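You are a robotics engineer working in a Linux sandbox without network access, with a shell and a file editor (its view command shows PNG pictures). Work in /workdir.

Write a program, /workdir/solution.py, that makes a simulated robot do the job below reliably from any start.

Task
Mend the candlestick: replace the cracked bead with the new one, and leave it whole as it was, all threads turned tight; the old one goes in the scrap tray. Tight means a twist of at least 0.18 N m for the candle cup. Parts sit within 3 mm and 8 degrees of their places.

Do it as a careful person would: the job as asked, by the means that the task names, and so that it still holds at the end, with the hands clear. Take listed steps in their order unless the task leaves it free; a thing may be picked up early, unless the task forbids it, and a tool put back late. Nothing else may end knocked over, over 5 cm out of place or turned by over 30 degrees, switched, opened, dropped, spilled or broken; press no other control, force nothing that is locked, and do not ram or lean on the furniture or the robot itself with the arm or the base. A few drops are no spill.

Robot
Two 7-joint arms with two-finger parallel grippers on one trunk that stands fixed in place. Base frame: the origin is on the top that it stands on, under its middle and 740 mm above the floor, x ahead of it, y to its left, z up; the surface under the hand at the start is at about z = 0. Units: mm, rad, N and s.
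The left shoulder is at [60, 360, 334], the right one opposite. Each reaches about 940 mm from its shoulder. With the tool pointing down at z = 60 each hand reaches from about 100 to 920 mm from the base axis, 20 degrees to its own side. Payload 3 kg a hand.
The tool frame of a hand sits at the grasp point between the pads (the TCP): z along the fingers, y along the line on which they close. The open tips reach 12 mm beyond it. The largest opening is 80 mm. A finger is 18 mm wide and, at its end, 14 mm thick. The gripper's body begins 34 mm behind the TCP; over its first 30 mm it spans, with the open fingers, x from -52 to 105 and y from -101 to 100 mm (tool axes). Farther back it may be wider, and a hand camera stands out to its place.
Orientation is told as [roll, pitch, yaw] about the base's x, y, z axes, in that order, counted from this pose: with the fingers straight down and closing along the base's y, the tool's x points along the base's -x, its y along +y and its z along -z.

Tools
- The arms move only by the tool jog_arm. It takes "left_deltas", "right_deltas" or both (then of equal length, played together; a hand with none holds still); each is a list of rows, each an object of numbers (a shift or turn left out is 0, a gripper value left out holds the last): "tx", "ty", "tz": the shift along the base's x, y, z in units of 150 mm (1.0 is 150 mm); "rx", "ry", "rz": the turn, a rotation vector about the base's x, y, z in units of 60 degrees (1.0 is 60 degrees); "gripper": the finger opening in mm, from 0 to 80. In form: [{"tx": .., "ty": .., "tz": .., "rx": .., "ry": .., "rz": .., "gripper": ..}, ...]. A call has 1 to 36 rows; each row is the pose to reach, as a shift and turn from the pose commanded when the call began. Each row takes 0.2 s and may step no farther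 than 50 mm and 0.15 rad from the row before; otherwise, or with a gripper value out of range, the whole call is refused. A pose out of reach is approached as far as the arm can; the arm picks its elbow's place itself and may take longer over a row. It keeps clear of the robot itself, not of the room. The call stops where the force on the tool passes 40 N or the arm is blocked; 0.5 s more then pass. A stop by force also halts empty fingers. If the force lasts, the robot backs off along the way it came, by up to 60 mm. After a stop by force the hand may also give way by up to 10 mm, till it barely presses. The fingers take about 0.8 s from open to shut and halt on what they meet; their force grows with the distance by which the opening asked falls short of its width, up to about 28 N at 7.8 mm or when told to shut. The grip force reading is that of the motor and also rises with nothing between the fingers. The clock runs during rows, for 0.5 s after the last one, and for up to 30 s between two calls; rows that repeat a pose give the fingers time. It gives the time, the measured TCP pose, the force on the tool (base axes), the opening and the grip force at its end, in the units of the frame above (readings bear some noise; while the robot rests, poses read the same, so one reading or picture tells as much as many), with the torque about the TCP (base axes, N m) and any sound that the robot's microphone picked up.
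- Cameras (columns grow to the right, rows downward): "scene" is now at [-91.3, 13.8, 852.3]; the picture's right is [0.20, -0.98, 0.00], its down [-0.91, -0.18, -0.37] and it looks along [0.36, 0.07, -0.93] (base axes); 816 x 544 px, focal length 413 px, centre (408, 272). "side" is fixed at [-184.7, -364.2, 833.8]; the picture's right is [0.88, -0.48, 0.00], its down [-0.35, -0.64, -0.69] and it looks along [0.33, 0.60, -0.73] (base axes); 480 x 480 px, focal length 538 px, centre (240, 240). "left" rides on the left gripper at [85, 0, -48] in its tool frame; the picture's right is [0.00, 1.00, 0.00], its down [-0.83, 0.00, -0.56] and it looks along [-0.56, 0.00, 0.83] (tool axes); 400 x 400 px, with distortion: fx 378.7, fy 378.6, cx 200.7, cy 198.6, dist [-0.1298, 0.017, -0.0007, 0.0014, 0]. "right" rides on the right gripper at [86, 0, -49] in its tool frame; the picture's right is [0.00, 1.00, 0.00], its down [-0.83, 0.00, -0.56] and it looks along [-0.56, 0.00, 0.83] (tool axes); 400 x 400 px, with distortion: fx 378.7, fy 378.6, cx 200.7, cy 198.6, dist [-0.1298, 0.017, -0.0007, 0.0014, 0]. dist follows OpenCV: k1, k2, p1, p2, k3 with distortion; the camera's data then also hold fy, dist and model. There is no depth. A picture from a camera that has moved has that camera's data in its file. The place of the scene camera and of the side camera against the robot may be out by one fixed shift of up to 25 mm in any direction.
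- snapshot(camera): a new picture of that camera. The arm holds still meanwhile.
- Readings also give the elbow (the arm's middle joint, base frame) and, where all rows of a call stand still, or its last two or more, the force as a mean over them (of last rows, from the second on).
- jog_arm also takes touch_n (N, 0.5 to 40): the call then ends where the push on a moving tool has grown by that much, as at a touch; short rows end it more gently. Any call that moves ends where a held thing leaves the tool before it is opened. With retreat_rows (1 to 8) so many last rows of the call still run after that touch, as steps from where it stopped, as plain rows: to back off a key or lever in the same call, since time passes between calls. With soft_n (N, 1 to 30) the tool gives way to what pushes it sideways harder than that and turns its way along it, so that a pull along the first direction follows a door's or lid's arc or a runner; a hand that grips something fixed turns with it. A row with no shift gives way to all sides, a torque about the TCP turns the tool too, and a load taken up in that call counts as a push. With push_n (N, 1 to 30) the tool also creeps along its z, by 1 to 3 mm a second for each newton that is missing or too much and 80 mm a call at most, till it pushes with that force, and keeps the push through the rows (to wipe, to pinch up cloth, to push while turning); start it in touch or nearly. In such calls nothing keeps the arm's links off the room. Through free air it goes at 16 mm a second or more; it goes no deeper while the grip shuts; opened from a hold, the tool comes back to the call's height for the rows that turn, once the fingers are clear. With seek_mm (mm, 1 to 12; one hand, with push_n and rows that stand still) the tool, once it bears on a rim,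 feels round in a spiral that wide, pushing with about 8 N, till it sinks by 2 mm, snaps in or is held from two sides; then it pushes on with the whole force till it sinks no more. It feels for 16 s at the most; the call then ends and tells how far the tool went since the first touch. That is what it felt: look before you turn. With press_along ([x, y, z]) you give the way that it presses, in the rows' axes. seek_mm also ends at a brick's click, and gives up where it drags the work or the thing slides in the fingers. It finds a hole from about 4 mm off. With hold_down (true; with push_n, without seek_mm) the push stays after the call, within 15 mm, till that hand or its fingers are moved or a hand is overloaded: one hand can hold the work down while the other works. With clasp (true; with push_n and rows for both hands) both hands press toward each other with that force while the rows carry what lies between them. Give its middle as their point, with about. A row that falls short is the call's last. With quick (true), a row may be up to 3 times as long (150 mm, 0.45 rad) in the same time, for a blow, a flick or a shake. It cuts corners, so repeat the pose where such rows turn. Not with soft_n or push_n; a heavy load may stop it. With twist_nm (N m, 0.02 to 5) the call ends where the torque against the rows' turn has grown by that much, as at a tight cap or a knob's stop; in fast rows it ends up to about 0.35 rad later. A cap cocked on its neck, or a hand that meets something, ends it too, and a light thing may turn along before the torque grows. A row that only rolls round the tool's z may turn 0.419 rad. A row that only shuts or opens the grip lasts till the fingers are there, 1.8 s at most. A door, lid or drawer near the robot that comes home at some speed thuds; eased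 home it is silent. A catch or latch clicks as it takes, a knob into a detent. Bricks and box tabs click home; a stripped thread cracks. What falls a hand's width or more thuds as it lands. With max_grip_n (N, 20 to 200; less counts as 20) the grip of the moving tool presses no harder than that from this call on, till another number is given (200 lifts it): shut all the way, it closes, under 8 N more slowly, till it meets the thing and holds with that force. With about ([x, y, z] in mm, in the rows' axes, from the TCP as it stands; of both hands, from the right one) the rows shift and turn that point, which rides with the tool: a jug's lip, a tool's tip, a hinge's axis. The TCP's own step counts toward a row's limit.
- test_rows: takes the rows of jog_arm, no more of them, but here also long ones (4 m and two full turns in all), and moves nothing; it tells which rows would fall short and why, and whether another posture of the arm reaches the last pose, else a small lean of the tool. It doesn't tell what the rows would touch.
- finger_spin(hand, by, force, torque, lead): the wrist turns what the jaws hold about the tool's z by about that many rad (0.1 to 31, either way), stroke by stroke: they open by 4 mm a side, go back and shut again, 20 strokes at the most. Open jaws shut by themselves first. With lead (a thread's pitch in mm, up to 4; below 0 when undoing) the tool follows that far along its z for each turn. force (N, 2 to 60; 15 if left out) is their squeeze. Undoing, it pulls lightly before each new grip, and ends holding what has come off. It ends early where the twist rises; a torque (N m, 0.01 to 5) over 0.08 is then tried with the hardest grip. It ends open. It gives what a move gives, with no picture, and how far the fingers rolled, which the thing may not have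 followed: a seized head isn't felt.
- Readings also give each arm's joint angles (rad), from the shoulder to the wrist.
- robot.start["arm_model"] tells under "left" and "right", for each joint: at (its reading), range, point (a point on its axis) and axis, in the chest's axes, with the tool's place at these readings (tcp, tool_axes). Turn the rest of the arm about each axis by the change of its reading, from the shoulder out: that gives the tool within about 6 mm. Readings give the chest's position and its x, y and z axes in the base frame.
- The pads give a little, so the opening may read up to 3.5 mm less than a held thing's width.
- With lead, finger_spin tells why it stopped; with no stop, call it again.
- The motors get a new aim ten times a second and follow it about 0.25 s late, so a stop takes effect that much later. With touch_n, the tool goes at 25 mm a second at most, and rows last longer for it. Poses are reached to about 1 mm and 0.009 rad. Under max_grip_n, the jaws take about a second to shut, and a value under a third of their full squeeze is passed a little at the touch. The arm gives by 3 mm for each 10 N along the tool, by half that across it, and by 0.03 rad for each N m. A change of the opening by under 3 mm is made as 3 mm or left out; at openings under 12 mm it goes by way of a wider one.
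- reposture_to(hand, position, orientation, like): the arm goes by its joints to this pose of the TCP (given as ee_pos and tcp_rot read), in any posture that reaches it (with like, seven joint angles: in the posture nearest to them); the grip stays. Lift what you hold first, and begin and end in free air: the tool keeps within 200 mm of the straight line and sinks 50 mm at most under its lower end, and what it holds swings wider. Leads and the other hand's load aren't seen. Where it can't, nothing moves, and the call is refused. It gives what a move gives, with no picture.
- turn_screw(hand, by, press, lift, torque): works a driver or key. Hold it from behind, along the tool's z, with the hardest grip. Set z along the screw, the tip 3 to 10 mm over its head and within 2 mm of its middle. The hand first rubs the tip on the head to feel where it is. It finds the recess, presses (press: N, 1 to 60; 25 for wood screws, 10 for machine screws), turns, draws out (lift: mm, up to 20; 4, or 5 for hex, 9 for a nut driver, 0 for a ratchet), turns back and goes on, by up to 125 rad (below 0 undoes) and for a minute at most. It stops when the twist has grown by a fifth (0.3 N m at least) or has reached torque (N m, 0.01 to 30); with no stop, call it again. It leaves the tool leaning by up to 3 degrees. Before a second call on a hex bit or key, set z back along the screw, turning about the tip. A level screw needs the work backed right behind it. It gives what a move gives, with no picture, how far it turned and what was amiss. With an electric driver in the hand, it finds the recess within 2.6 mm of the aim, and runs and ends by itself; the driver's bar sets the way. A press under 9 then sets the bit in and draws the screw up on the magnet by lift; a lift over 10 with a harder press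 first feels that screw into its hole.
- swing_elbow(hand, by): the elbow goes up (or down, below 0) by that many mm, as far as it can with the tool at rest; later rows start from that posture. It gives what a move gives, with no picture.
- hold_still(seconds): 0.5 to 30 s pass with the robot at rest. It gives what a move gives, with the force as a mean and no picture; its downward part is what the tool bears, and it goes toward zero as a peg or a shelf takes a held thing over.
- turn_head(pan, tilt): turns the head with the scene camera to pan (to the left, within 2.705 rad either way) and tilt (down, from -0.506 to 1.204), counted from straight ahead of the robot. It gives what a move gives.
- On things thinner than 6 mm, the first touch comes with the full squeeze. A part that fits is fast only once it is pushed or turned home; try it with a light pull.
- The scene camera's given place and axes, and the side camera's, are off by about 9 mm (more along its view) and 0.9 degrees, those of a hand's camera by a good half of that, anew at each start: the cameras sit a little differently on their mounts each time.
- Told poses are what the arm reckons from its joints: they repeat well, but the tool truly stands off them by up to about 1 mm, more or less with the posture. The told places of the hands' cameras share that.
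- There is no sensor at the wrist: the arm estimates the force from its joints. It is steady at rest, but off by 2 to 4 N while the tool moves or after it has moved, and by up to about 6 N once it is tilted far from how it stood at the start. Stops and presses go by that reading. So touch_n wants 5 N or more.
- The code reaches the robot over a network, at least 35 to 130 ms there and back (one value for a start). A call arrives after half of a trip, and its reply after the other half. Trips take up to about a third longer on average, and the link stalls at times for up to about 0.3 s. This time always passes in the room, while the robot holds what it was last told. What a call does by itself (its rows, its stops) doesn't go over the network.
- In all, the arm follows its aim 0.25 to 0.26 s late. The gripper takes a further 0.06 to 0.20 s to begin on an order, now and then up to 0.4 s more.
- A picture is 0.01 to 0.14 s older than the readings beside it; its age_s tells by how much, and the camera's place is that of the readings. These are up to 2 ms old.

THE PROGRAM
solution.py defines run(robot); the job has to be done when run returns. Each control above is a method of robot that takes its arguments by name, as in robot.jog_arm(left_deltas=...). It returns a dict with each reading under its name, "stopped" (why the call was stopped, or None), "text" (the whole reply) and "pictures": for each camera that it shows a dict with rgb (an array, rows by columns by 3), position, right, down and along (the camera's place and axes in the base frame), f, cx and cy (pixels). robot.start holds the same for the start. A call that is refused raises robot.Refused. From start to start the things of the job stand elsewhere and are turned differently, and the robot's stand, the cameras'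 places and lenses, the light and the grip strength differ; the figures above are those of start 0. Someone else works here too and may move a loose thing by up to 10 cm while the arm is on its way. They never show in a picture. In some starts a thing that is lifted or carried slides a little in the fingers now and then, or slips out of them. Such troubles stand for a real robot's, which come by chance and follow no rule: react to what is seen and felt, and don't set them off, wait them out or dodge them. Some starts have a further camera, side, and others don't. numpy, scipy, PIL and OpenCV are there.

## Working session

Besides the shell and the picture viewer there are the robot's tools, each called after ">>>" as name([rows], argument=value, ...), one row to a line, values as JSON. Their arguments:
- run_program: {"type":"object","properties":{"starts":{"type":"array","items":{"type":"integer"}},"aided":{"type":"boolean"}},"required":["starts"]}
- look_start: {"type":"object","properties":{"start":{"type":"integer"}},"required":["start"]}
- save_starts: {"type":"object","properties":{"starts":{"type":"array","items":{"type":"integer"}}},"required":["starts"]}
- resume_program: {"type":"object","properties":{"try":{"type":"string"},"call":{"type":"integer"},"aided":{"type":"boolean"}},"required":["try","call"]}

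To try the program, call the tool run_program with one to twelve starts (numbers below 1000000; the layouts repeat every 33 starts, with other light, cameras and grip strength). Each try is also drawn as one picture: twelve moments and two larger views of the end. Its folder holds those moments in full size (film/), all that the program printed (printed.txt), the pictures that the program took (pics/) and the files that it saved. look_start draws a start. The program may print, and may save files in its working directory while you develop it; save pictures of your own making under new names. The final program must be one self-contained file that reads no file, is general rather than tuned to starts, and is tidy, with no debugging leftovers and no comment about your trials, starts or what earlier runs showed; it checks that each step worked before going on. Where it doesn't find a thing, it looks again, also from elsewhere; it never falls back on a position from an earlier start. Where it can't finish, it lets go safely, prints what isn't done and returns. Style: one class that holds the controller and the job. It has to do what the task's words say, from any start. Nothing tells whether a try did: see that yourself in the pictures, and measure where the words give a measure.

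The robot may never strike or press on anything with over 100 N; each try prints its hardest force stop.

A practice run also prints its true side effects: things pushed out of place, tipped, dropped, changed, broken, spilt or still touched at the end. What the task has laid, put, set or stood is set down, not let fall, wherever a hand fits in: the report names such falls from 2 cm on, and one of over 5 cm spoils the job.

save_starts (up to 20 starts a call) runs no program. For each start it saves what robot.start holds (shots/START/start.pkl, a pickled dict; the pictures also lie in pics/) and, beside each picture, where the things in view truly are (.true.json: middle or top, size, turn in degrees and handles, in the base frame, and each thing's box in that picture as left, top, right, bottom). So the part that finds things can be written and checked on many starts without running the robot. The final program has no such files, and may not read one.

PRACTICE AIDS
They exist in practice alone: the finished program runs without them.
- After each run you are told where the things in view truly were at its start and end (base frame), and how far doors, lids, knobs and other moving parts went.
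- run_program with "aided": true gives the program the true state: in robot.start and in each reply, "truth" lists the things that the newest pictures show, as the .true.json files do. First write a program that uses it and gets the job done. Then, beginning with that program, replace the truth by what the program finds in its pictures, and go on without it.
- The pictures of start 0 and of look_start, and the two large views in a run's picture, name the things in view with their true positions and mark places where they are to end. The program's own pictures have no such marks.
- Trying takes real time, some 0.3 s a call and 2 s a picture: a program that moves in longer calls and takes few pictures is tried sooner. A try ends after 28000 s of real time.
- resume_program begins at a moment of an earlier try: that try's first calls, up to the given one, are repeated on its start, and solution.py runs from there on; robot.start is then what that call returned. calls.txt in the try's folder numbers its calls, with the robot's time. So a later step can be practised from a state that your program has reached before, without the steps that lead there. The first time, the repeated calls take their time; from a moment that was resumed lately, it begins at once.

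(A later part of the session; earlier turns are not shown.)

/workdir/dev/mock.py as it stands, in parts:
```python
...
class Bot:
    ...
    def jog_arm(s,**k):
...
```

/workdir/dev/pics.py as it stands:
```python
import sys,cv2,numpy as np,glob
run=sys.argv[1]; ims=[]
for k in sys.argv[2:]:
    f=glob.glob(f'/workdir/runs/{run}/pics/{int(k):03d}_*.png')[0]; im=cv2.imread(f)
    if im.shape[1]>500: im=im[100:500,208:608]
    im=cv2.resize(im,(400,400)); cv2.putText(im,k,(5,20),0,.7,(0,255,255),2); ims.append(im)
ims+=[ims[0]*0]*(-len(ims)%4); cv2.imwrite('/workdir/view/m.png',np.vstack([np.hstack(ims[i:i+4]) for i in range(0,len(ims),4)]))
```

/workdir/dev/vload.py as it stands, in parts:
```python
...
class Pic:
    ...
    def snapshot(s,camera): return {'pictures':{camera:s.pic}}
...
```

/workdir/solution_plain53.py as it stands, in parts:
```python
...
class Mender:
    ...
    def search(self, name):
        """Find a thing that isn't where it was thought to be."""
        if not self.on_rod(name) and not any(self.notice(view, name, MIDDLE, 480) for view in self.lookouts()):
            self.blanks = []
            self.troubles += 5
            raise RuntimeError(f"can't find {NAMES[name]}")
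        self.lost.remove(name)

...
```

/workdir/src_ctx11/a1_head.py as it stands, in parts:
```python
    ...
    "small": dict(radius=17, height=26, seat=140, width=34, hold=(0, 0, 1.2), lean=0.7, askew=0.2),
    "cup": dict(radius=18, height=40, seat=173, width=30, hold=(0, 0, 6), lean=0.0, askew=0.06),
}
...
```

View /workdir/view/m.png

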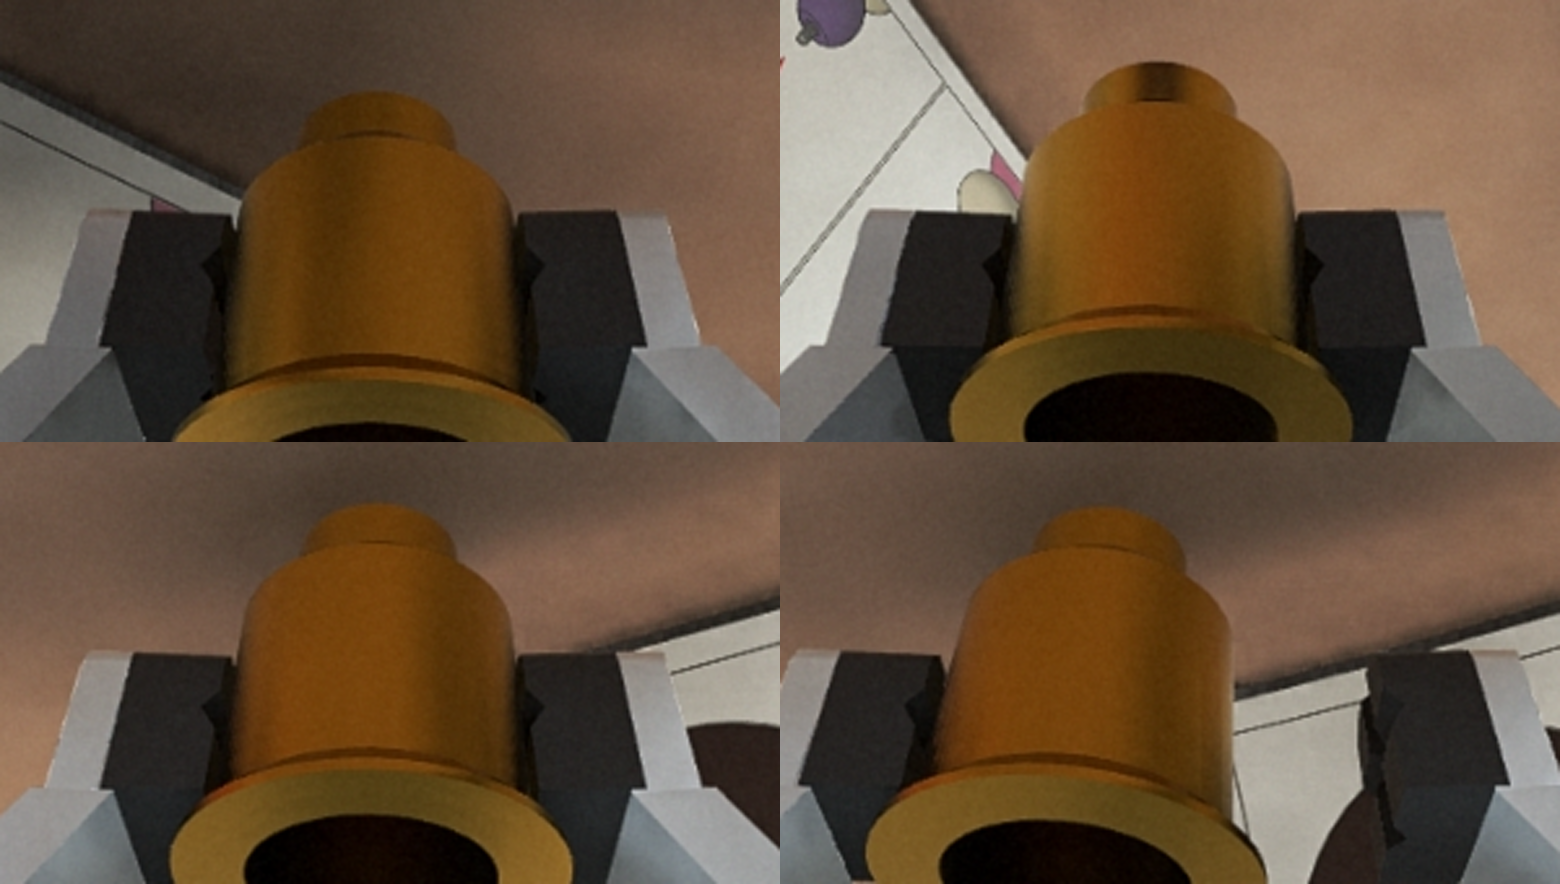

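```bash
cd /workdir; cat > solution.py <<'E'
def run(robot):
    def show(tag, r):
        t = [t for t in r.get("truth", ()) if t["name"] == "candle cup"]
        print(tag, r["right_ee_pos"], r["right_contact_force"], r["right_opening"], r["stopped"], t and (t[0].get("centre"), t[0].get("tilt")))
    def snap(tag):
        show(tag, robot.snapshot(camera="right"))
    show("start", robot.start); snap("before")
    robot.jog_arm(right_deltas=[{"gripper": 34.0}]); snap("loosened")
    robot.jog_arm(right_deltas=[{"tz": -1.5/150}, {"tz": -3/150}], touch_n=6); snap("sunk")
    robot.jog_arm(right_deltas=[{"gripper": 44.0}]); snap("open")
    robot.jog_arm(right_deltas=[{"tz": k*15/150} for k in (1,2,3,4)]); snap("up")
E
```

```text
(no output)
```

>>> resume_program(try="053_start221", call=260, aided=true)

```text
start 221: the program crashed; ended at 426 s after 1 calls; force stops 0; side effects: cs cup is still touched; picture: runs/054_start221/film.png
truly, at the start (base frame, mm): candlestick foot middle [194.0, 147.0, 81.0], turned -162.0 degrees; large bead middle [194.0, 147.0, 51.0], turned -162.0 degrees; bead middle [166.0, -47.0, 18.0], turned 137.0 degrees; flat bead middle [194.0, 147.0, 117.0], turned -162.0 degrees; small bead middle [194.0, 147.0, 140.0], turned -162.0 degrees; candle cup middle [194.0, 147.0, 173.0], turned -162.0 degrees; cracked bead middle [194.0, 147.0, 90.0], turned -162.0 degrees; scrap tray top [101.0, -177.0, 4.0], turned -121.0 degrees; candlestick leaflet middle [426.0, 146.0, 133.0], turned -98.0 degrees
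truly, at the end (base frame, mm): candlestick foot middle [194.0, 147.0, 81.0], turned -162.0 degrees; large bead middle [194.0, 147.0, 51.0], turned -162.0 degrees; bead middle [194.0, 147.0, 90.0], turned 77.0 degrees; flat bead middle [194.0, 147.0, 118.0], turned -103.0 degrees; small bead middle [194.0, 147.0, 140.0], turned -164.0 degrees; candle cup middle [210.0, 0.0, 20.0], turned 127.0 degrees; cracked bead middle [103.0, -176.0, 22.0], turned 139.0 degrees; scrap tray top [101.0, -177.0, 4.0], turned -121.0 degrees; scrap tray middle [101.0, -177.0, 12.0], turned -121.0 degrees; candlestick leaflet middle [426.0, 146.0, 133.0], turned -98.0 degrees
start [210.6, -0.1, 30.5] [0.8, 1.1, 1.7] 29.4 stopped in row 3 (right hand): the force on the tool changed by as much as was asked; the commanded pose now lies on the row's line, as far along as the tool got ([210.0, 0.0, 20.0], 1)
Traceback (most recent call last):
  File "solution.py", line 7, in run
    show("start", robot.start); snap("before")
                                ~~~~^^^^^^^^^^
  File "solution.py", line 6, in snap
    show(tag, robot.snapshot(camera="right"))
    ~~~~^^^^^^^^^^^^^^^^^^^^^^^^^^^^^^^^^^^^^
  File "solution.py", line 4, in show
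    print(tag, r["right_ee_pos"], r["right_contact_force"], r["right_opening"], r["stopped"], t and (t[0].get("centre"), t[0].get("tilt")))
               ~^^^^^^^^^^^^^^^^
KeyError: 'right_ee_pos'
```

```bash
cd /workdir; cat > solution.py <<'E'
def run(robot):
    def show(tag, r):
        t = [t for t in robot.snapshot(camera="right").get("truth", ()) if t["name"] == "candle cup"]
        print(tag, r["right_ee_pos"], r["right_contact_force"], r["right_opening"], r["stopped"], t and (t[0].get("centre"), t[0].get("tilt")))
    show("loosened", robot.jog_arm(right_deltas=[{"gripper": 34.0}]))
    show("sunk", robot.jog_arm(right_deltas=[{"tz": -1.5/150}, {"tz": -3/150}], touch_n=6))
    show("open", robot.jog_arm(right_deltas=[{"gripper": 44.0}]))
    show("up", robot.jog_arm(right_deltas=[{"tz": k*15/150} for k in (1,2,3,4)]))
E
```

```text
(no output)
```

>>> resume_program(try="053_start221", call=260, aided=true)

```text
start 221: the program ran to its end; ended at 431 s after 8 calls; force stops 0; side effects: cs cup is still touched; picture: runs/055_start221/film.png
truly, at the start (base frame, mm): candlestick foot middle [194.0, 147.0, 81.0], turned -162.0 degrees; large bead middle [194.0, 147.0, 51.0], turned -162.0 degrees; bead middle [166.0, -47.0, 18.0], turned 137.0 degrees; flat bead middle [194.0, 147.0, 117.0], turned -162.0 degrees; small bead middle [194.0, 147.0, 140.0], turned -162.0 degrees; candle cup middle [194.0, 147.0, 173.0], turned -162.0 degrees; cracked bead middle [194.0, 147.0, 90.0], turned -162.0 degrees; scrap tray top [101.0, -177.0, 4.0], turned -121.0 degrees; candlestick leaflet middle [426.0, 146.0, 133.0], turned -98.0 degrees
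truly, at the end (base frame, mm): candlestick foot middle [194.0, 147.0, 81.0], turned -162.0 degrees; large bead middle [194.0, 147.0, 51.0], turned -162.0 degrees; bead middle [194.0, 147.0, 90.0], turned 77.0 degrees; flat bead middle [194.0, 147.0, 118.0], turned -103.0 degrees; small bead middle [194.0, 147.0, 140.0], turned -164.0 degrees; candle cup middle [206.0, -6.0, 80.0], turned 127.0 degrees; cracked bead middle [103.0, -176.0, 22.0], turned 139.0 degrees; scrap tray top [101.0, -177.0, 4.0], turned -121.0 degrees; scrap tray middle [101.0, -177.0, 12.0], turned -121.0 degrees; candlestick leaflet middle [426.0, 146.0, 133.0], turned -98.0 degrees
loosened [210.6, -0.1, 30.3] [1.1, 1.2, 0.9] 34.5 None ([209.0, -1.0, 20.0], 3)
sunk [210.7, 0.1, 30.2] [0.7, 0.1, 2.2] 34.5 stopped in row 2 (right hand): the force on the tool changed by as much as was asked; the commanded pose now lies on the row's line, as far along as the tool got ([209.0, -1.0, 20.0], 3)
open [210.7, 0.1, 30.2] [0.9, 0.7, 1.5] 44.4 None ([207.0, -5.0, 21.0], 3)
up [209.7, -0.7, 89.8] [0.7, 0.8, -1.5] 44.4 None ([206.0, -6.0, 80.0], 3)
```

```bash
cd /workdir; cat > solution.py <<'E'
def run(robot):
    def show(tag, r):
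        t = [t for t in robot.snapshot(camera="right").get("truth", ()) if t["name"] == "candle cup"]
        print(tag, r["right_ee_pos"], r["right_contact_force"], r["right_opening"], r["stopped"] and r["stopped"][:40], t and (t[0].get("centre"), t[0].get("tilt")))
    show("loosened", robot.jog_arm(right_deltas=[{"gripper": 36.0}]))
    for k in range(5):
        show("sunk", robot.jog_arm(right_deltas=[{"tz": -1.5/150}, {"tz": -1.5/150}]))
    show("open", robot.jog_arm(right_deltas=[{"gripper": 50.0}]))
    show("up", robot.jog_arm(right_deltas=[{"tz": k*15/150} for k in (1,2,3,4)]))
E
```

```text
(no output)
```

>>> resume_program(try="053_start221", call=260, aided=true)

```text
start 221: the program ran to its end; ended at 436 s after 16 calls; force stops 0; side effects: cs cup is still touched; picture: runs/056_start221/film.png
truly, at the start (base frame, mm): candlestick foot middle [194.0, 147.0, 81.0], turned -162.0 degrees; large bead middle [194.0, 147.0, 51.0], turned -162.0 degrees; bead middle [166.0, -47.0, 18.0], turned 137.0 degrees; flat bead middle [194.0, 147.0, 117.0], turned -162.0 degrees; small bead middle [194.0, 147.0, 140.0], turned -162.0 degrees; candle cup middle [194.0, 147.0, 173.0], turned -162.0 degrees; cracked bead middle [194.0, 147.0, 90.0], turned -162.0 degrees; scrap tray top [101.0, -177.0, 4.0], turned -121.0 degrees; candlestick leaflet middle [426.0, 146.0, 133.0], turned -98.0 degrees
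truly, at the end (base frame, mm): candlestick foot middle [194.0, 147.0, 81.0], turned -162.0 degrees; large bead middle [194.0, 147.0, 51.0], turned -162.0 degrees; bead middle [194.0, 147.0, 90.0], turned 77.0 degrees; flat bead middle [194.0, 147.0, 118.0], turned -103.0 degrees; small bead middle [194.0, 147.0, 140.0], turned -164.0 degrees; candle cup middle [205.0, -8.0, 73.0], turned 127.0 degrees; cracked bead middle [103.0, -176.0, 22.0], turned 139.0 degrees; scrap tray top [101.0, -177.0, 4.0], turned -121.0 degrees; scrap tray middle [101.0, -177.0, 12.0], turned -121.0 degrees; candlestick leaflet middle [426.0, 146.0, 133.0], turned -98.0 degrees
loosened [210.6, -0.1, 30.3] [0.8, 1.1, 1.0] 36.4 None ([208.0, -2.0, 20.0], 3)
sunk [210.6, 0.0, 30.2] [0.5, 0.6, 3.9] 36.4 None ([209.0, -2.0, 20.0], 3)
sunk [210.7, 0.3, 30.2] [-0.2, -0.6, 9.8] 36.8 None ([209.0, -2.0, 20.0], 2)
sunk [210.8, 0.8, 30.2] [-0.2, -1.5, 13.1] 36.8 None ([209.0, -2.0, 20.0], 2)
sunk [210.6, 0.8, 30.1] [-0.6, -2.3, 18.8] 36.9 None ([209.0, -2.0, 20.0], 2)
sunk [210.7, 0.7, 30.0] [-1.5, -1.7, 20.5] 36.9 None ([209.0, -2.0, 20.0], 3)
open [210.9, 0.7, 30.0] [1.7, 0.1, 0.4] 50.4 None ([205.0, -7.0, 20.0], 3)
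up [210.1, -0.0, 83.1] [1.8, -0.1, -2.2] 50.4 None ([205.0, -8.0, 73.0], 3)
```

```bash
cd /workdir; for f in runs/*/log.txt; do grep -H "held .* (cup" $f; done | python3 -c "
import sys,re
rows=[]
for l in sys.stdin:
    m=re.search(r'runs/(\S+)/log.txt:.*\(cup, \[([^\]]*)\], \[([^\]]*)\]\) world \[([^\]]*)\] tilt (\S+) true \[([^\]]*)\](.*)',l)
    if not m: continue
    c=[float(v) for v in m[2].split(',')]; a=[float(v) for v in m[3].split(',')]; w=[float(v) for v in m[4].split(',')]; t=[float(v) for v in m[6].split(',')]
    if a[2]<-0.95: rows.append((c[2]+w[2]-t[2],c[2],m[1],m[7]))
print(len(rows))
for r in sorted(rows)[-25:]: print('%.1f %.1f'%r[:2],*r[2:])
"; for f in runs/*/log.txt; do grep -H "held .* (\(new\|flat\|small\|cracked\)" $f; done | python3 -c "
import sys,re,numpy as np
H=dict(new=(3.5,0,2),cracked=(2,0,1.5),flat=(-1,0,2.4),small=(0,0,1.2))
d=[]
for l in sys.stdin:
    m=re.search(r'runs/(\S+)/log.txt:.*\((\w+), \[([^\]]*)\], \[([^\]]*)\]\) world',l)
    if not m or m[2]=='flat': continue
    c=np.array([float(v) for v in m[3].split(',')]); a=np.array([float(v) for v in m[4].split(',')])
    d.append(-(c-H[m[2]])@a)
d=np.array(d); print(len(d), np.round(np.sort(d)[-40:],1))
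"
```

```text
329
7.8 5.7 026_start15  y-99 t1
7.9 7.0 027_start14  y67 t0
7.9 6.2 033_start52  y-119 t0
7.9 6.1 033_start47  y4 t0
8.0 6.9 027_start19  y-76 t0
8.2 6.1 034_start117  y-8 t0
8.2 6.6 052_start216  y-6 t0
8.2 6.6 020_start15  y-9 t0
8.3 6.4 045_start161  y-108 t0
8.3 6.3 044_start150  y-23 t0
8.4 6.5 028_start30  y76 t0
8.5 6.3 026_start18  y23 t0
8.8 7.2 026_start19  y-135 t0
9.7 9.9 052_start215  y-7 t1
9.8 9.4 045_start154  y-172 t1
9.8 8.8 044_start152  y39 t1
9.9 9.8 052_start212  y16 t0
9.9 8.3 034_start25  y95 t1
10.0 8.0 037_start123  y12 t0
10.2 8.5 037_start123  y-63 t2
10.2 9.9 052_start212  y16 t1
10.5 8.3 033_start45  y-99 t0
10.6 8.5 028_start13  y59 t1
10.9 9.2 034_start25  y6 t1
11.0 9.2 034_start43  y-42 t0
656 [ 3.2  3.2  3.2  3.3  3.3  3.4  3.5  3.5  3.5  3.6  3.7  3.8  3.8  3.8
  3.9  4.   4.   4.1  4.2  4.5  4.6  4.6  4.7  4.7  4.9  5.   5.   5.
  5.3  5.6  5.8  5.8  6.4  8.4  8.9  9.1  9.9  9.9 10.7 13.4]
```

```bash
cd /workdir; ls runs/056_start221/pics; python3 - <<'E'
import cv2,numpy as np,glob
fs=sorted(glob.glob('/workdir/runs/056_start221/pics/*right.png'))
print(fs)
ims=[cv2.resize(cv2.imread(f)[260:400,20:380],None,fx=2.2,fy=2.2,interpolation=cv2.INTER_CUBIC) for f in (fs[-8],fs[-3],fs[-2],fs[-1])]
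ims=[(255*(i/255)**0.55).astype(np.uint8) for i in ims]
cv2.imwrite('/workdir/view/m.png',np.vstack([np.hstack(ims[:2]),np.hstack(ims[2:])]))
E
```

```text
306_right.json
306_right.png
308_right.json
308_right.png
310_right.json
310_right.png
312_right.json
312_right.png
314_right.json
314_right.png
316_right.json
316_right.png
318_right.json
318_right.png
320_right.json
320_right.png
['/workdir/runs/056_start221/pics/306_right.png', '/workdir/runs/056_start221/pics/308_right.png', '/workdir/runs/056_start221/pics/310_right.png', '/workdir/runs/056_start221/pics/312_right.png', '/workdir/runs/056_start221/pics/314_right.png', '/workdir/runs/056_start221/pics/316_right.png', '/workdir/runs/056_start221/pics/318_right.png', '/workdir/runs/056_start221/pics/320_right.png']
```

View /workdir/view/m.png

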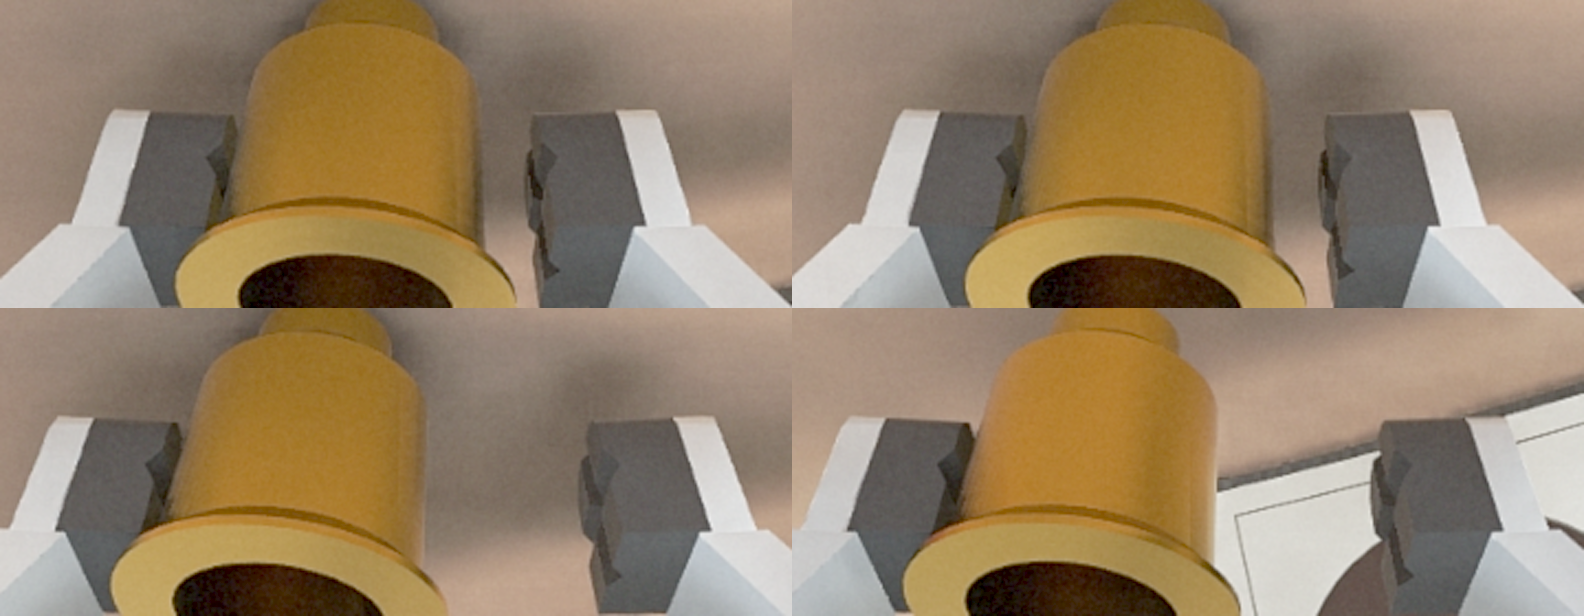

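```bash
cd /workdir; cat > solution.py <<'E'
def run(robot):
    def show(tag, r):
        t = [t for t in robot.snapshot(camera="right").get("truth", ()) if t["name"] == "candle cup"]
        print(tag, r["right_ee_pos"], r["right_contact_force"], r["right_opening"], r["stopped"] and r["stopped"][:40], t and (t[0].get("centre"), t[0].get("tilt")))
        return r
    r = show("start", robot.hold_still(seconds=0.5))
    d = r["right_ee_pos"][2] - 32.5
    show("low", robot.jog_arm(right_deltas=[{"tz": -d*k/6/150} for k in (1,2,3,4,5,6,6)]))
    show("open", robot.jog_arm(right_deltas=[{"gripper": 44.0}]))
    show("up", robot.jog_arm(right_deltas=[{"tz": k*15/150} for k in (1,2,3,4)]))
E
```

```text
(no output)
```

>>> resume_program(try="053_start221", call=257, aided=true)

```text
start 221: the program ran to its end; ended at 426 s after 8 calls; force stops 0; side effects: cs cup is still touched; picture: runs/057_start221/film.png
truly, at the start (base frame, mm): candlestick foot middle [194.0, 147.0, 81.0], turned -162.0 degrees; large bead middle [194.0, 147.0, 51.0], turned -162.0 degrees; bead middle [166.0, -47.0, 18.0], turned 137.0 degrees; flat bead middle [194.0, 147.0, 117.0], turned -162.0 degrees; small bead middle [194.0, 147.0, 140.0], turned -162.0 degrees; candle cup middle [194.0, 147.0, 173.0], turned -162.0 degrees; cracked bead middle [194.0, 147.0, 90.0], turned -162.0 degrees; scrap tray top [101.0, -177.0, 4.0], turned -121.0 degrees; candlestick leaflet middle [426.0, 146.0, 133.0], turned -98.0 degrees
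truly, at the end (base frame, mm): candlestick foot middle [194.0, 147.0, 81.0], turned -162.0 degrees; large bead middle [194.0, 147.0, 51.0], turned -162.0 degrees; bead middle [194.0, 147.0, 90.0], turned 77.0 degrees; flat bead middle [194.0, 147.0, 118.0], turned -103.0 degrees; small bead middle [194.0, 147.0, 140.0], turned -164.0 degrees; candle cup middle [206.0, -6.0, 82.0], turned 126.0 degrees; cracked bead middle [103.0, -176.0, 22.0], turned 139.0 degrees; scrap tray top [101.0, -177.0, 4.0], turned -121.0 degrees; scrap tray middle [101.0, -177.0, 12.0], turned -121.0 degrees; candlestick leaflet middle [426.0, 146.0, 133.0], turned -98.0 degrees
start [210.4, -0.1, 90.4] [1.7, 0.4, 0.8] 29.4 None ([210.0, 0.0, 80.0], 1)
low [210.3, 0.0, 32.5] [2.6, -0.2, 1.1] 29.4 None ([210.0, 0.0, 22.0], 1)
open [210.2, 0.2, 31.9] [2.6, -1.3, 0.5] 44.4 None ([206.0, -6.0, 22.0], 3)
up [210.5, 0.1, 92.2] [1.4, 0.8, -2.8] 44.4 None ([206.0, -6.0, 82.0], 3)
```

```bash
cd /workdir; cat > solution.py <<'E'
import numpy as np
from scipy.spatial.transform import Rotation
def run(robot):
    def show(tag, r):
        t = [t for t in robot.snapshot(camera="right").get("truth", ()) if t["name"] == "candle cup"]
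        print(tag, r["right_ee_pos"], r["right_contact_force"], r["right_opening"], r["stopped"] and r["stopped"][:40], t and (t[0].get("centre"), t[0].get("tilt")))
        return r, t[0]["centre"]
    def jog(*rows, **k): return robot.jog_arm(right_deltas=list(rows), **k)
    def free(tag):
        r, c = show(tag, jog({"tz": 6/150}, {"tz": 6/150}))
        if c[2] < 24:
            show("FREE", jog(*[{"tz": k*15/150} for k in (1,2,3,4)])); return True
        jog({"tz": -6/150}, {"tz": -6/150})
    r, _ = show("start", robot.hold_still(seconds=0.5))
    R = Rotation.from_euler("xyz", r["right_tcp_rot"]).as_matrix() @ np.diag([-1, 1, -1])
    d = r["right_ee_pos"][2] - 31.5
    jog(*[{"tz": -d*k/6/150} for k in (1,2,3,4,5,6,6)])
    jog({"gripper": 56.0})
    if free("open"): return
    for k in range(2):
        jog({"gripper": 0.0}); jog({"gripper": 56.0})
    if free("regrip"): return
    robot.hold_still(seconds=20)
    if free("wait"): return
    z = R[:, 2] * 0.4 * 3 / np.pi
    rows = [dict(rx=z[0]*s, ry=z[1]*s, rz=z[2]*s) for s in (0, 1, 0, -1, 0, 1, 0, -1, 0, 0)]
    show("rolled", jog(*rows, push_n=8))
    if free("roll"): return
    y = R[:, 1] / 150
    rows = [dict(tx=y[0]*s, ty=y[1]*s) for s in (0, 0, 0, -1, -2, -3, -4, -5, -6, -6)]
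    show("dragged", jog(*rows, push_n=8))
    if free("drag"): return
E
```

```text
(no output)
```

>>> resume_program(try="053_start221", call=257, aided=true)

```text
start 221: the program ran to its end; ended at 461 s after 24 calls; force stops 0; side effects: none; picture: runs/058_start221/film.png
truly, at the start (base frame, mm): candlestick foot middle [194.0, 147.0, 81.0], turned -162.0 degrees; large bead middle [194.0, 147.0, 51.0], turned -162.0 degrees; bead middle [166.0, -47.0, 18.0], turned 137.0 degrees; flat bead middle [194.0, 147.0, 117.0], turned -162.0 degrees; small bead middle [194.0, 147.0, 140.0], turned -162.0 degrees; candle cup middle [194.0, 147.0, 173.0], turned -162.0 degrees; cracked bead middle [194.0, 147.0, 90.0], turned -162.0 degrees; scrap tray top [101.0, -177.0, 4.0], turned -121.0 degrees; candlestick leaflet middle [426.0, 146.0, 133.0], turned -98.0 degrees
truly, at the end (base frame, mm): candlestick foot middle [194.0, 147.0, 81.0], turned -162.0 degrees; large bead middle [194.0, 147.0, 51.0], turned -162.0 degrees; bead middle [194.0, 147.0, 90.0], turned 77.0 degrees; flat bead middle [194.0, 147.0, 118.0], turned -103.0 degrees; small bead middle [194.0, 147.0, 140.0], turned -164.0 degrees; candle cup middle [213.0, 6.0, 20.0], turned 123.0 degrees; cracked bead middle [103.0, -176.0, 22.0], turned 139.0 degrees; scrap tray top [101.0, -177.0, 4.0], turned -121.0 degrees; scrap tray middle [101.0, -177.0, 12.0], turned -121.0 degrees; candlestick leaflet middle [426.0, 146.0, 133.0], turned -98.0 degrees
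start [210.6, -0.2, 90.2] [1.7, 0.4, 0.7] 29.4 None ([210.0, 0.0, 80.0], 1)
open [210.1, 0.1, 37.4] [2.0, 1.0, -1.8] 56.4 None ([203.0, -10.0, 27.0], 3)
regrip [210.1, 0.2, 37.2] [1.5, 0.2, -1.4] 55.5 None ([203.0, -10.0, 27.0], 2)
wait [209.8, 0.4, 37.0] [0.9, -0.2, -1.9] 55.5 None ([203.0, -10.0, 27.0], 2)
rolled [210.2, 0.2, 17.1] [1.1, -0.5, 1.6] 55.5 None ([207.0, -7.0, 22.0], 37)
roll [210.2, 0.1, 23.2] [1.8, -0.8, 1.0] 55.5 None ([208.0, -5.0, 22.0], 30)
FREE [210.1, 0.1, 82.8] [0.6, -0.6, -2.2] 55.5 None ([213.0, 6.0, 20.0], 0)
```

```bash
cd /workdir; grep -n '"hold"\|hold=' src/*.py; sed -i 's/"cup": dict(radius=18, height=40, seat=173, width=30, hold=(0, 0, 6)/"cup": dict(radius=18, height=40, seat=173, width=30, hold=(0, 0, 1)/' src/a1_head.py; grep -n '"cup": dict' src/a1_head.py; cat src/*.py dev/log.py > solution.py; for r in 052_start212 052_start215; do grep "^\[\|held .* (cup" runs/$r/log.txt | grep -B1 "held .* (cup" | cut -c1-170; done
```

```text
src/a1_head.py:75:    "cracked": dict(radius=20, height=36, seat=90, width=40, hold=(2, 0, 1.5), lean=0.7, askew=0.2),
src/a1_head.py:76:    "new": dict(radius=20, height=36, seat=90, width=40, hold=(3.5, 0, 2), lean=0.7, askew=0.2),
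src/a1_head.py:77:    "flat": dict(radius=22, height=19, seat=117.5, width=44, hold=(-1, 0, 2.4), lean=0.7, askew=0.2),
src/a1_head.py:78:    "small": dict(radius=17, height=26, seat=140, width=34, hold=(0, 0, 1.2), lean=0.7, askew=0.2),
src/a1_head.py:79:    "cup": dict(radius=18, height=40, seat=173, width=30, hold=(0, 0, 6), lean=0.0, askew=0.06),
src/e_job.py:19:        places = centre - turns @ PARTS[name]["hold"]
src/e_job.py:224:        if name == "cup" and abs(centre[2] - PARTS[name]["hold"][2]) > 2.5 + self.misses:
src/e_job.py:275:        place = self.stick + (PARTS["cup"]["seat"] + PARTS["cup"]["hold"][2]) * UP
src/e_job.py:312:        self.held = "cup", np.array(PARTS["cup"]["hold"], float), UP @ self.pose()[1]
79:    "cup": dict(radius=18, height=40, seat=173, width=30, hold=(0, 0, 1), lean=0.0, askew=0.06),
[96] t=166 cpu=11 park () right
   held True (cup, [0.0, 0.07, 5.64], [-0.0, -0.0, -1.0]) world [239.66, 120.08, 80.66] tilt 0.0 true [239, 121, 79] y4 t0
--
[231] t=356 cpu=31 thread () right
   held True (cup, [0.09, -0.19, 9.87], [-0.0, -0.0, -1.0]) world [255.73, 11.65, 188.33] tilt 0.1 true [255, 11, 188] y16 t1
[234] t=359 cpu=33 park () right
   held True (cup, [0.09, -0.4, 9.85], [-0.0, -0.0, -1.0]) world [209.4, 119.92, 80.05] tilt 0.2 true [209, 119, 80] y16 t0
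--
[250] t=382 cpu=37 thread () right
   held True (cup, [-0.21, -0.0, 5.67], [0.0, 0.0, -1.0]) world [255.31, 11.9, 192.33] tilt 0.1 true [255, 11, 192] y16 t0
[97] t=172 cpu=11 park () right
   held True (cup, [0.01, -0.01, 9.92], [-0.0, -0.0, -1.0]) world [210.06, 90.06, 75.78] tilt 0.2 true [211, 90, 76] y-7 t1
--
[222] t=359 cpu=29 thread () right
   held True (cup, [0.25, 0.21, 5.78], [0.0, -0.0, -1.0]) world [132.35, 159.67, 192.21] tilt 0.3 true [133, 160, 192] y-7 t0
```

>>> run_program(starts=[221,224,212,215,152,154], aided=true)

```text
start 221: the program ran to its end; ended at 573 s after 348 calls; force stops 0; side effects: none; picture: runs/059_start221/film.png
truly, at the start (base frame, mm): candlestick foot middle [194.0, 147.0, 81.0], turned -162.0 degrees; large bead middle [194.0, 147.0, 51.0], turned -162.0 degrees; bead middle [166.0, -47.0, 18.0], turned 137.0 degrees; flat bead middle [194.0, 147.0, 117.0], turned -162.0 degrees; small bead middle [194.0, 147.0, 140.0], turned -162.0 degrees; candle cup middle [194.0, 147.0, 173.0], turned -162.0 degrees; cracked bead middle [194.0, 147.0, 90.0], turned -162.0 degrees; scrap tray top [101.0, -177.0, 4.0], turned -121.0 degrees; candlestick leaflet middle [426.0, 146.0, 133.0], turned -98.0 degrees
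truly, at the end (base frame, mm): candlestick foot middle [195.0, 147.0, 81.0], turned -167.0 degrees; large bead middle [195.0, 147.0, 51.0], turned -167.0 degrees; bead middle [195.0, 147.0, 90.0], turned 132.0 degrees; flat bead middle [195.0, 147.0, 117.0], turned -63.0 degrees; small bead middle [195.0, 147.0, 140.0], turned 89.0 degrees; candle cup middle [195.0, 147.0, 173.0], turned 157.0 degrees; cracked bead middle [103.0, -174.0, 22.0], turned 153.0 degrees; scrap tray top [101.0, -177.0, 4.0], turned -121.0 degrees
1 The candlestick is mended.

start 224: the program ran to its end; ended at 559 s after 344 calls; force stops 0; side effects: none; picture: runs/059_start224/film.png
truly, at the start (base frame, mm): candlestick foot middle [266.0, 6.0, 81.0], turned -63.0 degrees; large bead middle [266.0, 6.0, 51.0], turned -63.0 degrees; bead middle [133.0, -25.0, 18.0], turned 178.0 degrees; flat bead middle [266.0, 6.0, 117.0], turned -63.0 degrees; small bead middle [266.0, 6.0, 140.0], turned -63.0 degrees; candle cup middle [266.0, 6.0, 173.0], turned -63.0 degrees; cracked bead middle [266.0, 6.0, 90.0], turned -63.0 degrees; scrap tray top [74.0, -167.0, 4.0], turned -69.0 degrees; candlestick leaflet middle [481.0, 13.0, 133.0], turned -87.0 degrees
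truly, at the end (base frame, mm): candlestick foot middle [268.0, 2.0, 81.0], turned -65.0 degrees; large bead middle [268.0, 2.0, 51.0], turned -65.0 degrees; bead middle [268.0, 3.0, 90.0], turned 159.0 degrees; flat bead middle [268.0, 3.0, 117.0], turned -95.0 degrees; small bead middle [268.0, 3.0, 140.0], turned -65.0 degrees; candle cup middle [268.0, 2.0, 173.0], turned -26.0 degrees; cracked bead middle [73.0, -167.0, 22.0], turned 75.0 degrees; scrap tray top [74.0, -167.0, 4.0], turned -69.0 degrees
1 The candlestick is mended.

start 212: the program ran to its end; ended at 524 s after 325 calls; force stops 0; side effects: none; picture: runs/059_start212/film.png
truly, at the start (base frame, mm): candlestick foot middle [238.0, -16.0, 81.0], turned -75.0 degrees; large bead middle [238.0, -16.0, 51.0], turned -75.0 degrees; bead middle [111.0, 109.0, 18.0], turned -142.0 degrees; flat bead middle [238.0, -16.0, 117.0], turned -75.0 degrees; small bead middle [238.0, -16.0, 140.0], turned -75.0 degrees; candle cup middle [238.0, -16.0, 173.0], turned -75.0 degrees; cracked bead middle [238.0, -16.0, 90.0], turned -75.0 degrees; scrap tray top [74.0, -141.0, 4.0], turned 104.0 degrees; candlestick leaflet middle [474.0, -90.0, 133.0], turned -83.0 degrees
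truly, at the end (base frame, mm): candlestick foot middle [239.0, -11.0, 81.0], turned -83.0 degrees; large bead middle [239.0, -11.0, 51.0], turned -83.0 degrees; bead middle [239.0, -12.0, 90.0], turned -91.0 degrees; flat bead middle [239.0, -12.0, 117.0], turned -83.0 degrees; small bead middle [239.0, -11.0, 140.0], turned -77.0 degrees; candle cup middle [239.0, -11.0, 173.0], turned -26.0 degrees; cracked bead middle [71.0, -140.0, 22.0], turned -159.0 degrees; scrap tray top [74.0, -141.0, 4.0], turned 104.0 degrees
1 The candlestick is mended.

start 215: the program ran to its end; ended at 567 s after 339 calls; force stops 0; side effects: none; picture: runs/059_start215/film.png
truly, at the start (base frame, mm): candlestick foot middle [100.0, 157.0, 81.0], turned -99.0 degrees; large bead middle [100.0, 157.0, 51.0], turned -99.0 degrees; bead middle [129.0, -31.0, 18.0], turned 69.0 degrees; flat bead middle [100.0, 157.0, 117.0], turned -99.0 degrees; small bead middle [100.0, 157.0, 140.0], turned -99.0 degrees; candle cup middle [100.0, 157.0, 173.0], turned -99.0 degrees; cracked bead middle [100.0, 157.0, 90.0], turned -99.0 degrees; scrap tray top [137.0, -166.0, 4.0], turned -128.0 degrees; candlestick leaflet middle [436.0, 148.0, 133.0], turned -84.0 degrees
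truly, at the end (base frame, mm): candlestick foot middle [95.0, 165.0, 81.0], turned -109.0 degrees; large bead middle [95.0, 165.0, 51.0], turned -109.0 degrees; bead middle [95.0, 165.0, 90.0], turned -3.0 degrees; flat bead middle [96.0, 165.0, 117.0], turned -106.0 degrees; small bead middle [95.0, 165.0, 140.0], turned -119.0 degrees; candle cup middle [95.0, 165.0, 173.0], turned 5.0 degrees; cracked bead middle [135.0, -167.0, 22.0], turned -97.0 degrees; scrap tray top [137.0, -166.0, 4.0], turned -128.0 degrees
1 The candlestick is mended.

start 152: the program ran to its end; ended at 579 s after 340 calls; force stops 0; side effects: none; picture: runs/059_start152/film.png
truly, at the start (base frame, mm): candlestick foot middle [122.0, 3.0, 81.0], turned -85.0 degrees; large bead middle [122.0, 3.0, 51.0], turned -85.0 degrees; bead middle [34.0, 154.0, 18.0], turned -144.0 degrees; flat bead middle [122.0, 3.0, 117.0], turned -85.0 degrees; small bead middle [122.0, 3.0, 140.0], turned -85.0 degrees; candle cup middle [122.0, 3.0, 173.0], turned -85.0 degrees; cracked bead middle [122.0, 3.0, 90.0], turned -85.0 degrees; scrap tray top [45.0, -161.0, 4.0], turned 102.0 degrees; candlestick leaflet middle [391.0, 97.0, 133.0], turned -103.0 degrees
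truly, at the end (base frame, mm): candlestick foot middle [123.0, 8.0, 81.0], turned -89.0 degrees; large bead middle [123.0, 8.0, 51.0], turned -89.0 degrees; bead middle [123.0, 8.0, 90.0], turned -92.0 degrees; flat bead middle [123.0, 8.0, 117.0], turned -73.0 degrees; small bead middle [123.0, 8.0, 140.0], turned -99.0 degrees; candle cup middle [123.0, 8.0, 173.0], turned 45.0 degrees; cracked bead middle [42.0, -161.0, 22.0], turned -97.0 degrees; scrap tray top [45.0, -161.0, 4.0], turned 102.0 degrees
1 The candlestick is mended.

start 154: the program ran to its end; ended at 543 s after 341 calls; force stops 0; side effects: none; picture: runs/059_start154/film.png
truly, at the start (base frame, mm): candlestick foot middle [204.0, 142.0, 81.0], turned -123.0 degrees; large bead middle [204.0, 142.0, 51.0], turned -123.0 degrees; bead middle [231.0, -48.0, 18.0], turned 5.0 degrees; flat bead middle [204.0, 142.0, 117.0], turned -123.0 degrees; small bead middle [204.0, 142.0, 140.0], turned -123.0 degrees; candle cup middle [204.0, 142.0, 173.0], turned -123.0 degrees; cracked bead middle [204.0, 142.0, 90.0], turned -123.0 degrees; scrap tray top [225.0, -161.0, 4.0], turned -111.0 degrees; candlestick leaflet middle [482.0, 95.0, 133.0], turned -80.0 degrees
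truly, at the end (base frame, mm): candlestick foot middle [204.0, 148.0, 81.0], turned -134.0 degrees; large bead middle [204.0, 148.0, 51.0], turned -134.0 degrees; bead middle [204.0, 147.0, 90.0], turned -21.0 degrees; flat bead middle [204.0, 148.0, 117.0], turned -140.0 degrees; small bead middle [204.0, 148.0, 140.0], turned -130.0 degrees; candle cup middle [204.0, 148.0, 173.0], turned 156.0 degrees; cracked bead middle [224.0, -160.0, 22.0], turned -111.0 degrees; scrap tray top [225.0, -161.0, 4.0], turned -111.0 degrees
1 The candlestick is mended.
```

```bash
cd /workdir; for r in runs/059_*; do echo $r; grep "held .* (cup" $r/log.txt | cut -c1-170; grep "seized (cup" $r/log.txt | sed 's/.*op \([0-9.]*\) grip \([0-9.]*\).*/\1/' | tr '\n' ' '; echo; grep "wound" $r/log.txt | tail -4 | cut -c1-150; grep "slide err" $r/log.txt; done; cat runs/053_start224/printed.txt; ls runs/053_start224/pics | grep png | tr '\n' ' '
```

```text
runs/059_start152
   held True (cup, [-0.0, -0.22, 10.25], [-0.0, -0.0, -1.0]) world [179.84, 120.63, 69.95] tilt 0.2 true [180, 121, 71] y38 t3
   held True (cup, [0.05, -0.07, 1.15], [-0.0, -0.0, -1.0]) world [141.94, 32.02, 193.25] tilt 0.1 true [141, 31, 193] y84 t0
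29.7 29.4 29.7 29.4 29.4 29.4 29.4 29.4 29.7 29.7 29.7 29.7 29.7 29.7 29.7 29.7 29.7 
   wound 15.71 twists () M [0.12, 0.12, 0.01] rel 348.0
   wound 18.85 twists () M [-0.02, -0.02, -0.01] rel 170.0
   wound 19.30 twists (0.23) M [0.16, 0.16, -0.02] rel 147.0
   wound 19.75 twists (0.29) M [0.08, 0.01, 0] rel 134.0
slide errors [[0.33, 0.44, 0.55], [0.69, 0.85, 3.98]]
runs/059_start154
   held True (cup, [-0.01, -0.13, 0.08], [0.0, -0.0, -1.0]) world [300.01, 60.47, 81.32] tilt 0.1 true [301, 61, 79] y-177 t0
   held True (cup, [0.17, -0.29, -0.12], [0.0, 0.0, -1.0]) world [235.41, 151.07, 193.12] tilt 0.3 true [235, 151, 192] y-162 t0
29.8 29.8 29.6 29.6 29.8 29.6 29.8 29.8 29.6 29.8 29.6 29.6 29.6 29.6 29.5 29.5 29.8 29.5 
   wound 18.85 twists () M [0.07, 0.07, 0.02] rel 329.0
   wound 19.30 twists (0.19) M [0.04, 0.04, -0.05] rel 306.0
   wound 19.75 twists (0.19, 0.20) M [0.07, 0.07, -0.13] rel 296.0
   wound 19.97 twists (0.20, 0.23) M [0.03, 0.06, 0] rel 290.0
slide errors [[0.41, 0.35, 0.4], [0.6, 0.62, 4.93]]
runs/059_start212
   held True (cup, [0.0, 0.28, 1.66], [0.01, -0.0, -1.0]) world [239.47, 120.74, 79.24] tilt 0.0 true [239, 121, 79] y4 t0
   held True (cup, [0.14, -0.06, 1.06], [0.0, -0.0, -1.0]) world [255.68, 12.34, 192.24] tilt 0.0 true [255, 12, 192] y18 t0
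29.2 29.6 29.2 29.2 29.2 29.2 29.2 29.2 29.6 29.6 29.2 29.2 29.2 29.2 29.2 29.6 29.6 
   wound 15.71 twists () M [0.01, 0.01, -0.08] rel 273.0
   wound 18.85 twists () M [0.02, 0.02, -0.08] rel 95.0
   wound 19.30 twists (0.23) M [0.05, 0.05, -0.02] rel 74.0
   wound 19.75 twists (0.41) M [0.01, -0.11, 0] rel 57.0
slide errors [[0.32, 0.56, 0.42], [0.57, 0.99, 4.8]]
runs/059_start215
   held True (cup, [-0.01, -0.28, 0.48], [-0.0, -0.0, -1.0]) world [210.29, 89.78, 81.02] tilt 0.1 true [210, 90, 80] y-5 t0
   held True (cup, [-0.2, 1.03, -0.16], [0.0, 0.0, -1.0]) world [114.72, 187.99, 192.36] tilt 0.3 true [115, 188, 192] y55 t0
29.5 29.6 29.6 29.6 29.6 29.5 29.6 29.5 29.5 29.6 29.6 29.6 29.6 29.5 29.5 29.6 29.4 29.4 
   wound 18.85 twists () M [0.05, 0.05, 0.01] rel 155.0
   wound 19.30 twists () M [0.07, 0.07, 0.0] rel 136.0
   wound 19.75 twists (0.40) M [0.14, 0.14, -0.03] rel 117.0
   wound 19.97 twists (0.43) M [0.06, 0.06, 0] rel 114.0
slide errors [[0.3, 0.3, 0.4], [0.62, 0.55, 6.86]]
runs/059_start221
   held True (cup, [-0.01, -0.4, 0.4], [-0.0, 0.01, -1.0]) world [270.01, 299.56, 80.2] tilt 0.2 true [271, 300, 79] y173 t1
   held True (cup, [0.23, -0.47, 1.56], [-0.0, -0.0, -1.0]) world [218.07, 167.91, 192.14] tilt 0.3 true [217, 168, 192] y-158 t0
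29.5 29.5 29.4 29.5 29.5 29.5 29.5 29.5 29.5 29.5 29.5 29.5 29.5 29.5 29.5 29.4 29.4 
   wound 15.71 twists () M [0.31, 0.3, 0.11] rel 185.0
   wound 18.85 twists () M [0.22, 0.22, 0.33] rel 6.0
   wound 19.30 twists (0.20) M [0.21, 0.22, 0.09] rel 340.0
   wound 19.75 twists (0.40) M [0.3, 0.08, 0] rel 324.0
slide errors [[0.32, 0.31, 0.44], [0.62, 0.64, 5.87]]
runs/059_start224
   held True (cup, [-0.01, 0.27, 0.92], [0.0, 0.0, -1.0]) world [239.73, -120.57, 80.08] tilt 0.2 true [240, -120, 79] y61 t0
   held True (cup, [-0.11, 0.64, 0.42], [0.0, -0.0, -1.0]) world [257.99, -26.37, 192.58] tilt 0.1 true [258, -26, 192] y16 t0
29.4 29.7 29.7 29.7 29.7 29.7 29.7 29.7 29.7 29.4 29.4 29.4 29.4 29.4 29.4 29.7 29.7 
   wound 15.71 twists () M [0.09, 0.09, -0.01] rel 258.0
   wound 18.85 twists () M [0.08, 0.06, -0.08] rel 79.0
   wound 19.30 twists (0.22) M [-0.03, -0.03, -0.09] rel 56.0
   wound 19.75 twists (0.51) M [0.04, -0.06, 0] rel 39.0
slide errors [[0.34, 0.34, 0.39], [0.62, 0.57, 6.35]]
Trouble: the views of the candlestick don't agree.
Trouble: the arm was stopped on its way: stopped (left hand): the held thing left the tool; the commanded pose is now the measured one.
The candlestick is mended.
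000_left.png 000_right.png 000_scene.png 000_side.png 007_scene.png 015_left.png 017_left.png 020_left.png 024_left.png 027_left.png 031_left.png 033_left.png 037_left.png 040_left.png 051_left.png 063_left.png 076_left.png 088_left.png 101_left.png 112_left.png 124_left.png 133_left.png 138_left.png 144_left.png 147_left.png 157_left.png 163_left.png 168_left.png 177_left.png 183_left.png 188_left.png 196_left.png 201_left.png 205_left.png 207_left.png 214_left.png 218_left.png 225_left.png 229_left.png 238_left.png 245_left.png 249_left.png 259_left.png 263_left.png 270_left.png 272_left.png 284_left.png 285_left.png 289_left.png 298_left.png 306_left.png 310_left.png 320_left.png 327_left.png 329_left.png 338_left.png 344_left.png 346_left.png 358_left.png 369_left.png 381_left.png 393_left.png 404_left.png 415_left.png 425_left.png 435_left.png 
```

```bash
cd /workdir; for r in runs/052_* runs/059_*; do python3 - $r <<'E'
import sys,re
L=open(sys.argv[1]+'/log.txt').read().split('\n')
out=[]
for i,l in enumerate(L):
    m=re.search(r'wound (\S+) twists \((.*?)\) M .* rel (\S+)',l)
    if m and float(m[1])>18.8:
        p=[x for x in L[max(0,i-6):i] if 'push_n' in x]
        f=re.search(r'foot \[.*?\] y(\S+)',p[-1])[1] if p else '?'
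        out.append(f"{m[2].split(', ')[-1] or '-'}/rel{float(m[3]):.0f}/f{f}")
print(sys.argv[1][5:],*out)
E
done; python3 dev/pics.py 053_start224 15 17 20 24 177 183 188 196 201 205 207 214
```

```text
052_start202 -/rel143/f-23 0.19/rel119/f-24 0.29/rel102/f-26 0.31/rel102/f-33
052_start203 -/rel111/f-83 0.28/rel87/f-85 0.23/rel73/f-87
052_start206 -/rel68/f-117 -/rel45/f-119 0.39/rel29/f-125 0.34/rel28/f-129
052_start211 -/rel230/f-74 -/rel209/f-78 0.28/rel193/f-79 0.34/rel192/f-84
052_start212 -/rel93/f-75 0.31/rel70/f-78 0.31/rel56/f-84 0.38/rel53/f-91
052_start213 -/rel260/f137 0.25/rel239/f133 0.31/rel223/f131
052_start214 -/rel93/f-72 0.21/rel75/f-79 0.37/rel58/f-87
052_start215 -/rel90/f-97 -/rel69/f-101 0.19/rel56/f-105 0.29/rel56/f-108 0.25/rel55/f-113
052_start216 -/rel34/f-98 0.26/rel12/f-100 0.18/rel359/f-105 0.34/rel357/f-106
052_start217 -/rel124/f71 0.26/rel101/f69 0.44/rel87/f66
052_start218 -/rel177/f-92 -/rel154/f-94 0.47/rel132/f-97 0.20/rel129/f-104
052_start219 -/rel332/f-106 0.22/rel312/f-110 0.19/rel303/f-116 0.21/rel302/f-119
059_start152 -/rel170/f-85 0.23/rel147/f-85 0.29/rel134/f-89
059_start154 -/rel329/f-127 0.19/rel306/f-129 0.20/rel296/f-132 0.23/rel290/f-134
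059_start212 -/rel95/f-75 0.23/rel74/f-80 0.41/rel57/f-83
059_start215 -/rel155/f-98 -/rel136/f-104 0.40/rel117/f-107 0.43/rel114/f-109
059_start221 -/rel6/f-162 0.20/rel340/f-162 0.40/rel324/f-167
059_start224 -/rel79/f-61 0.22/rel56/f-63 0.51/rel39/f-65
```

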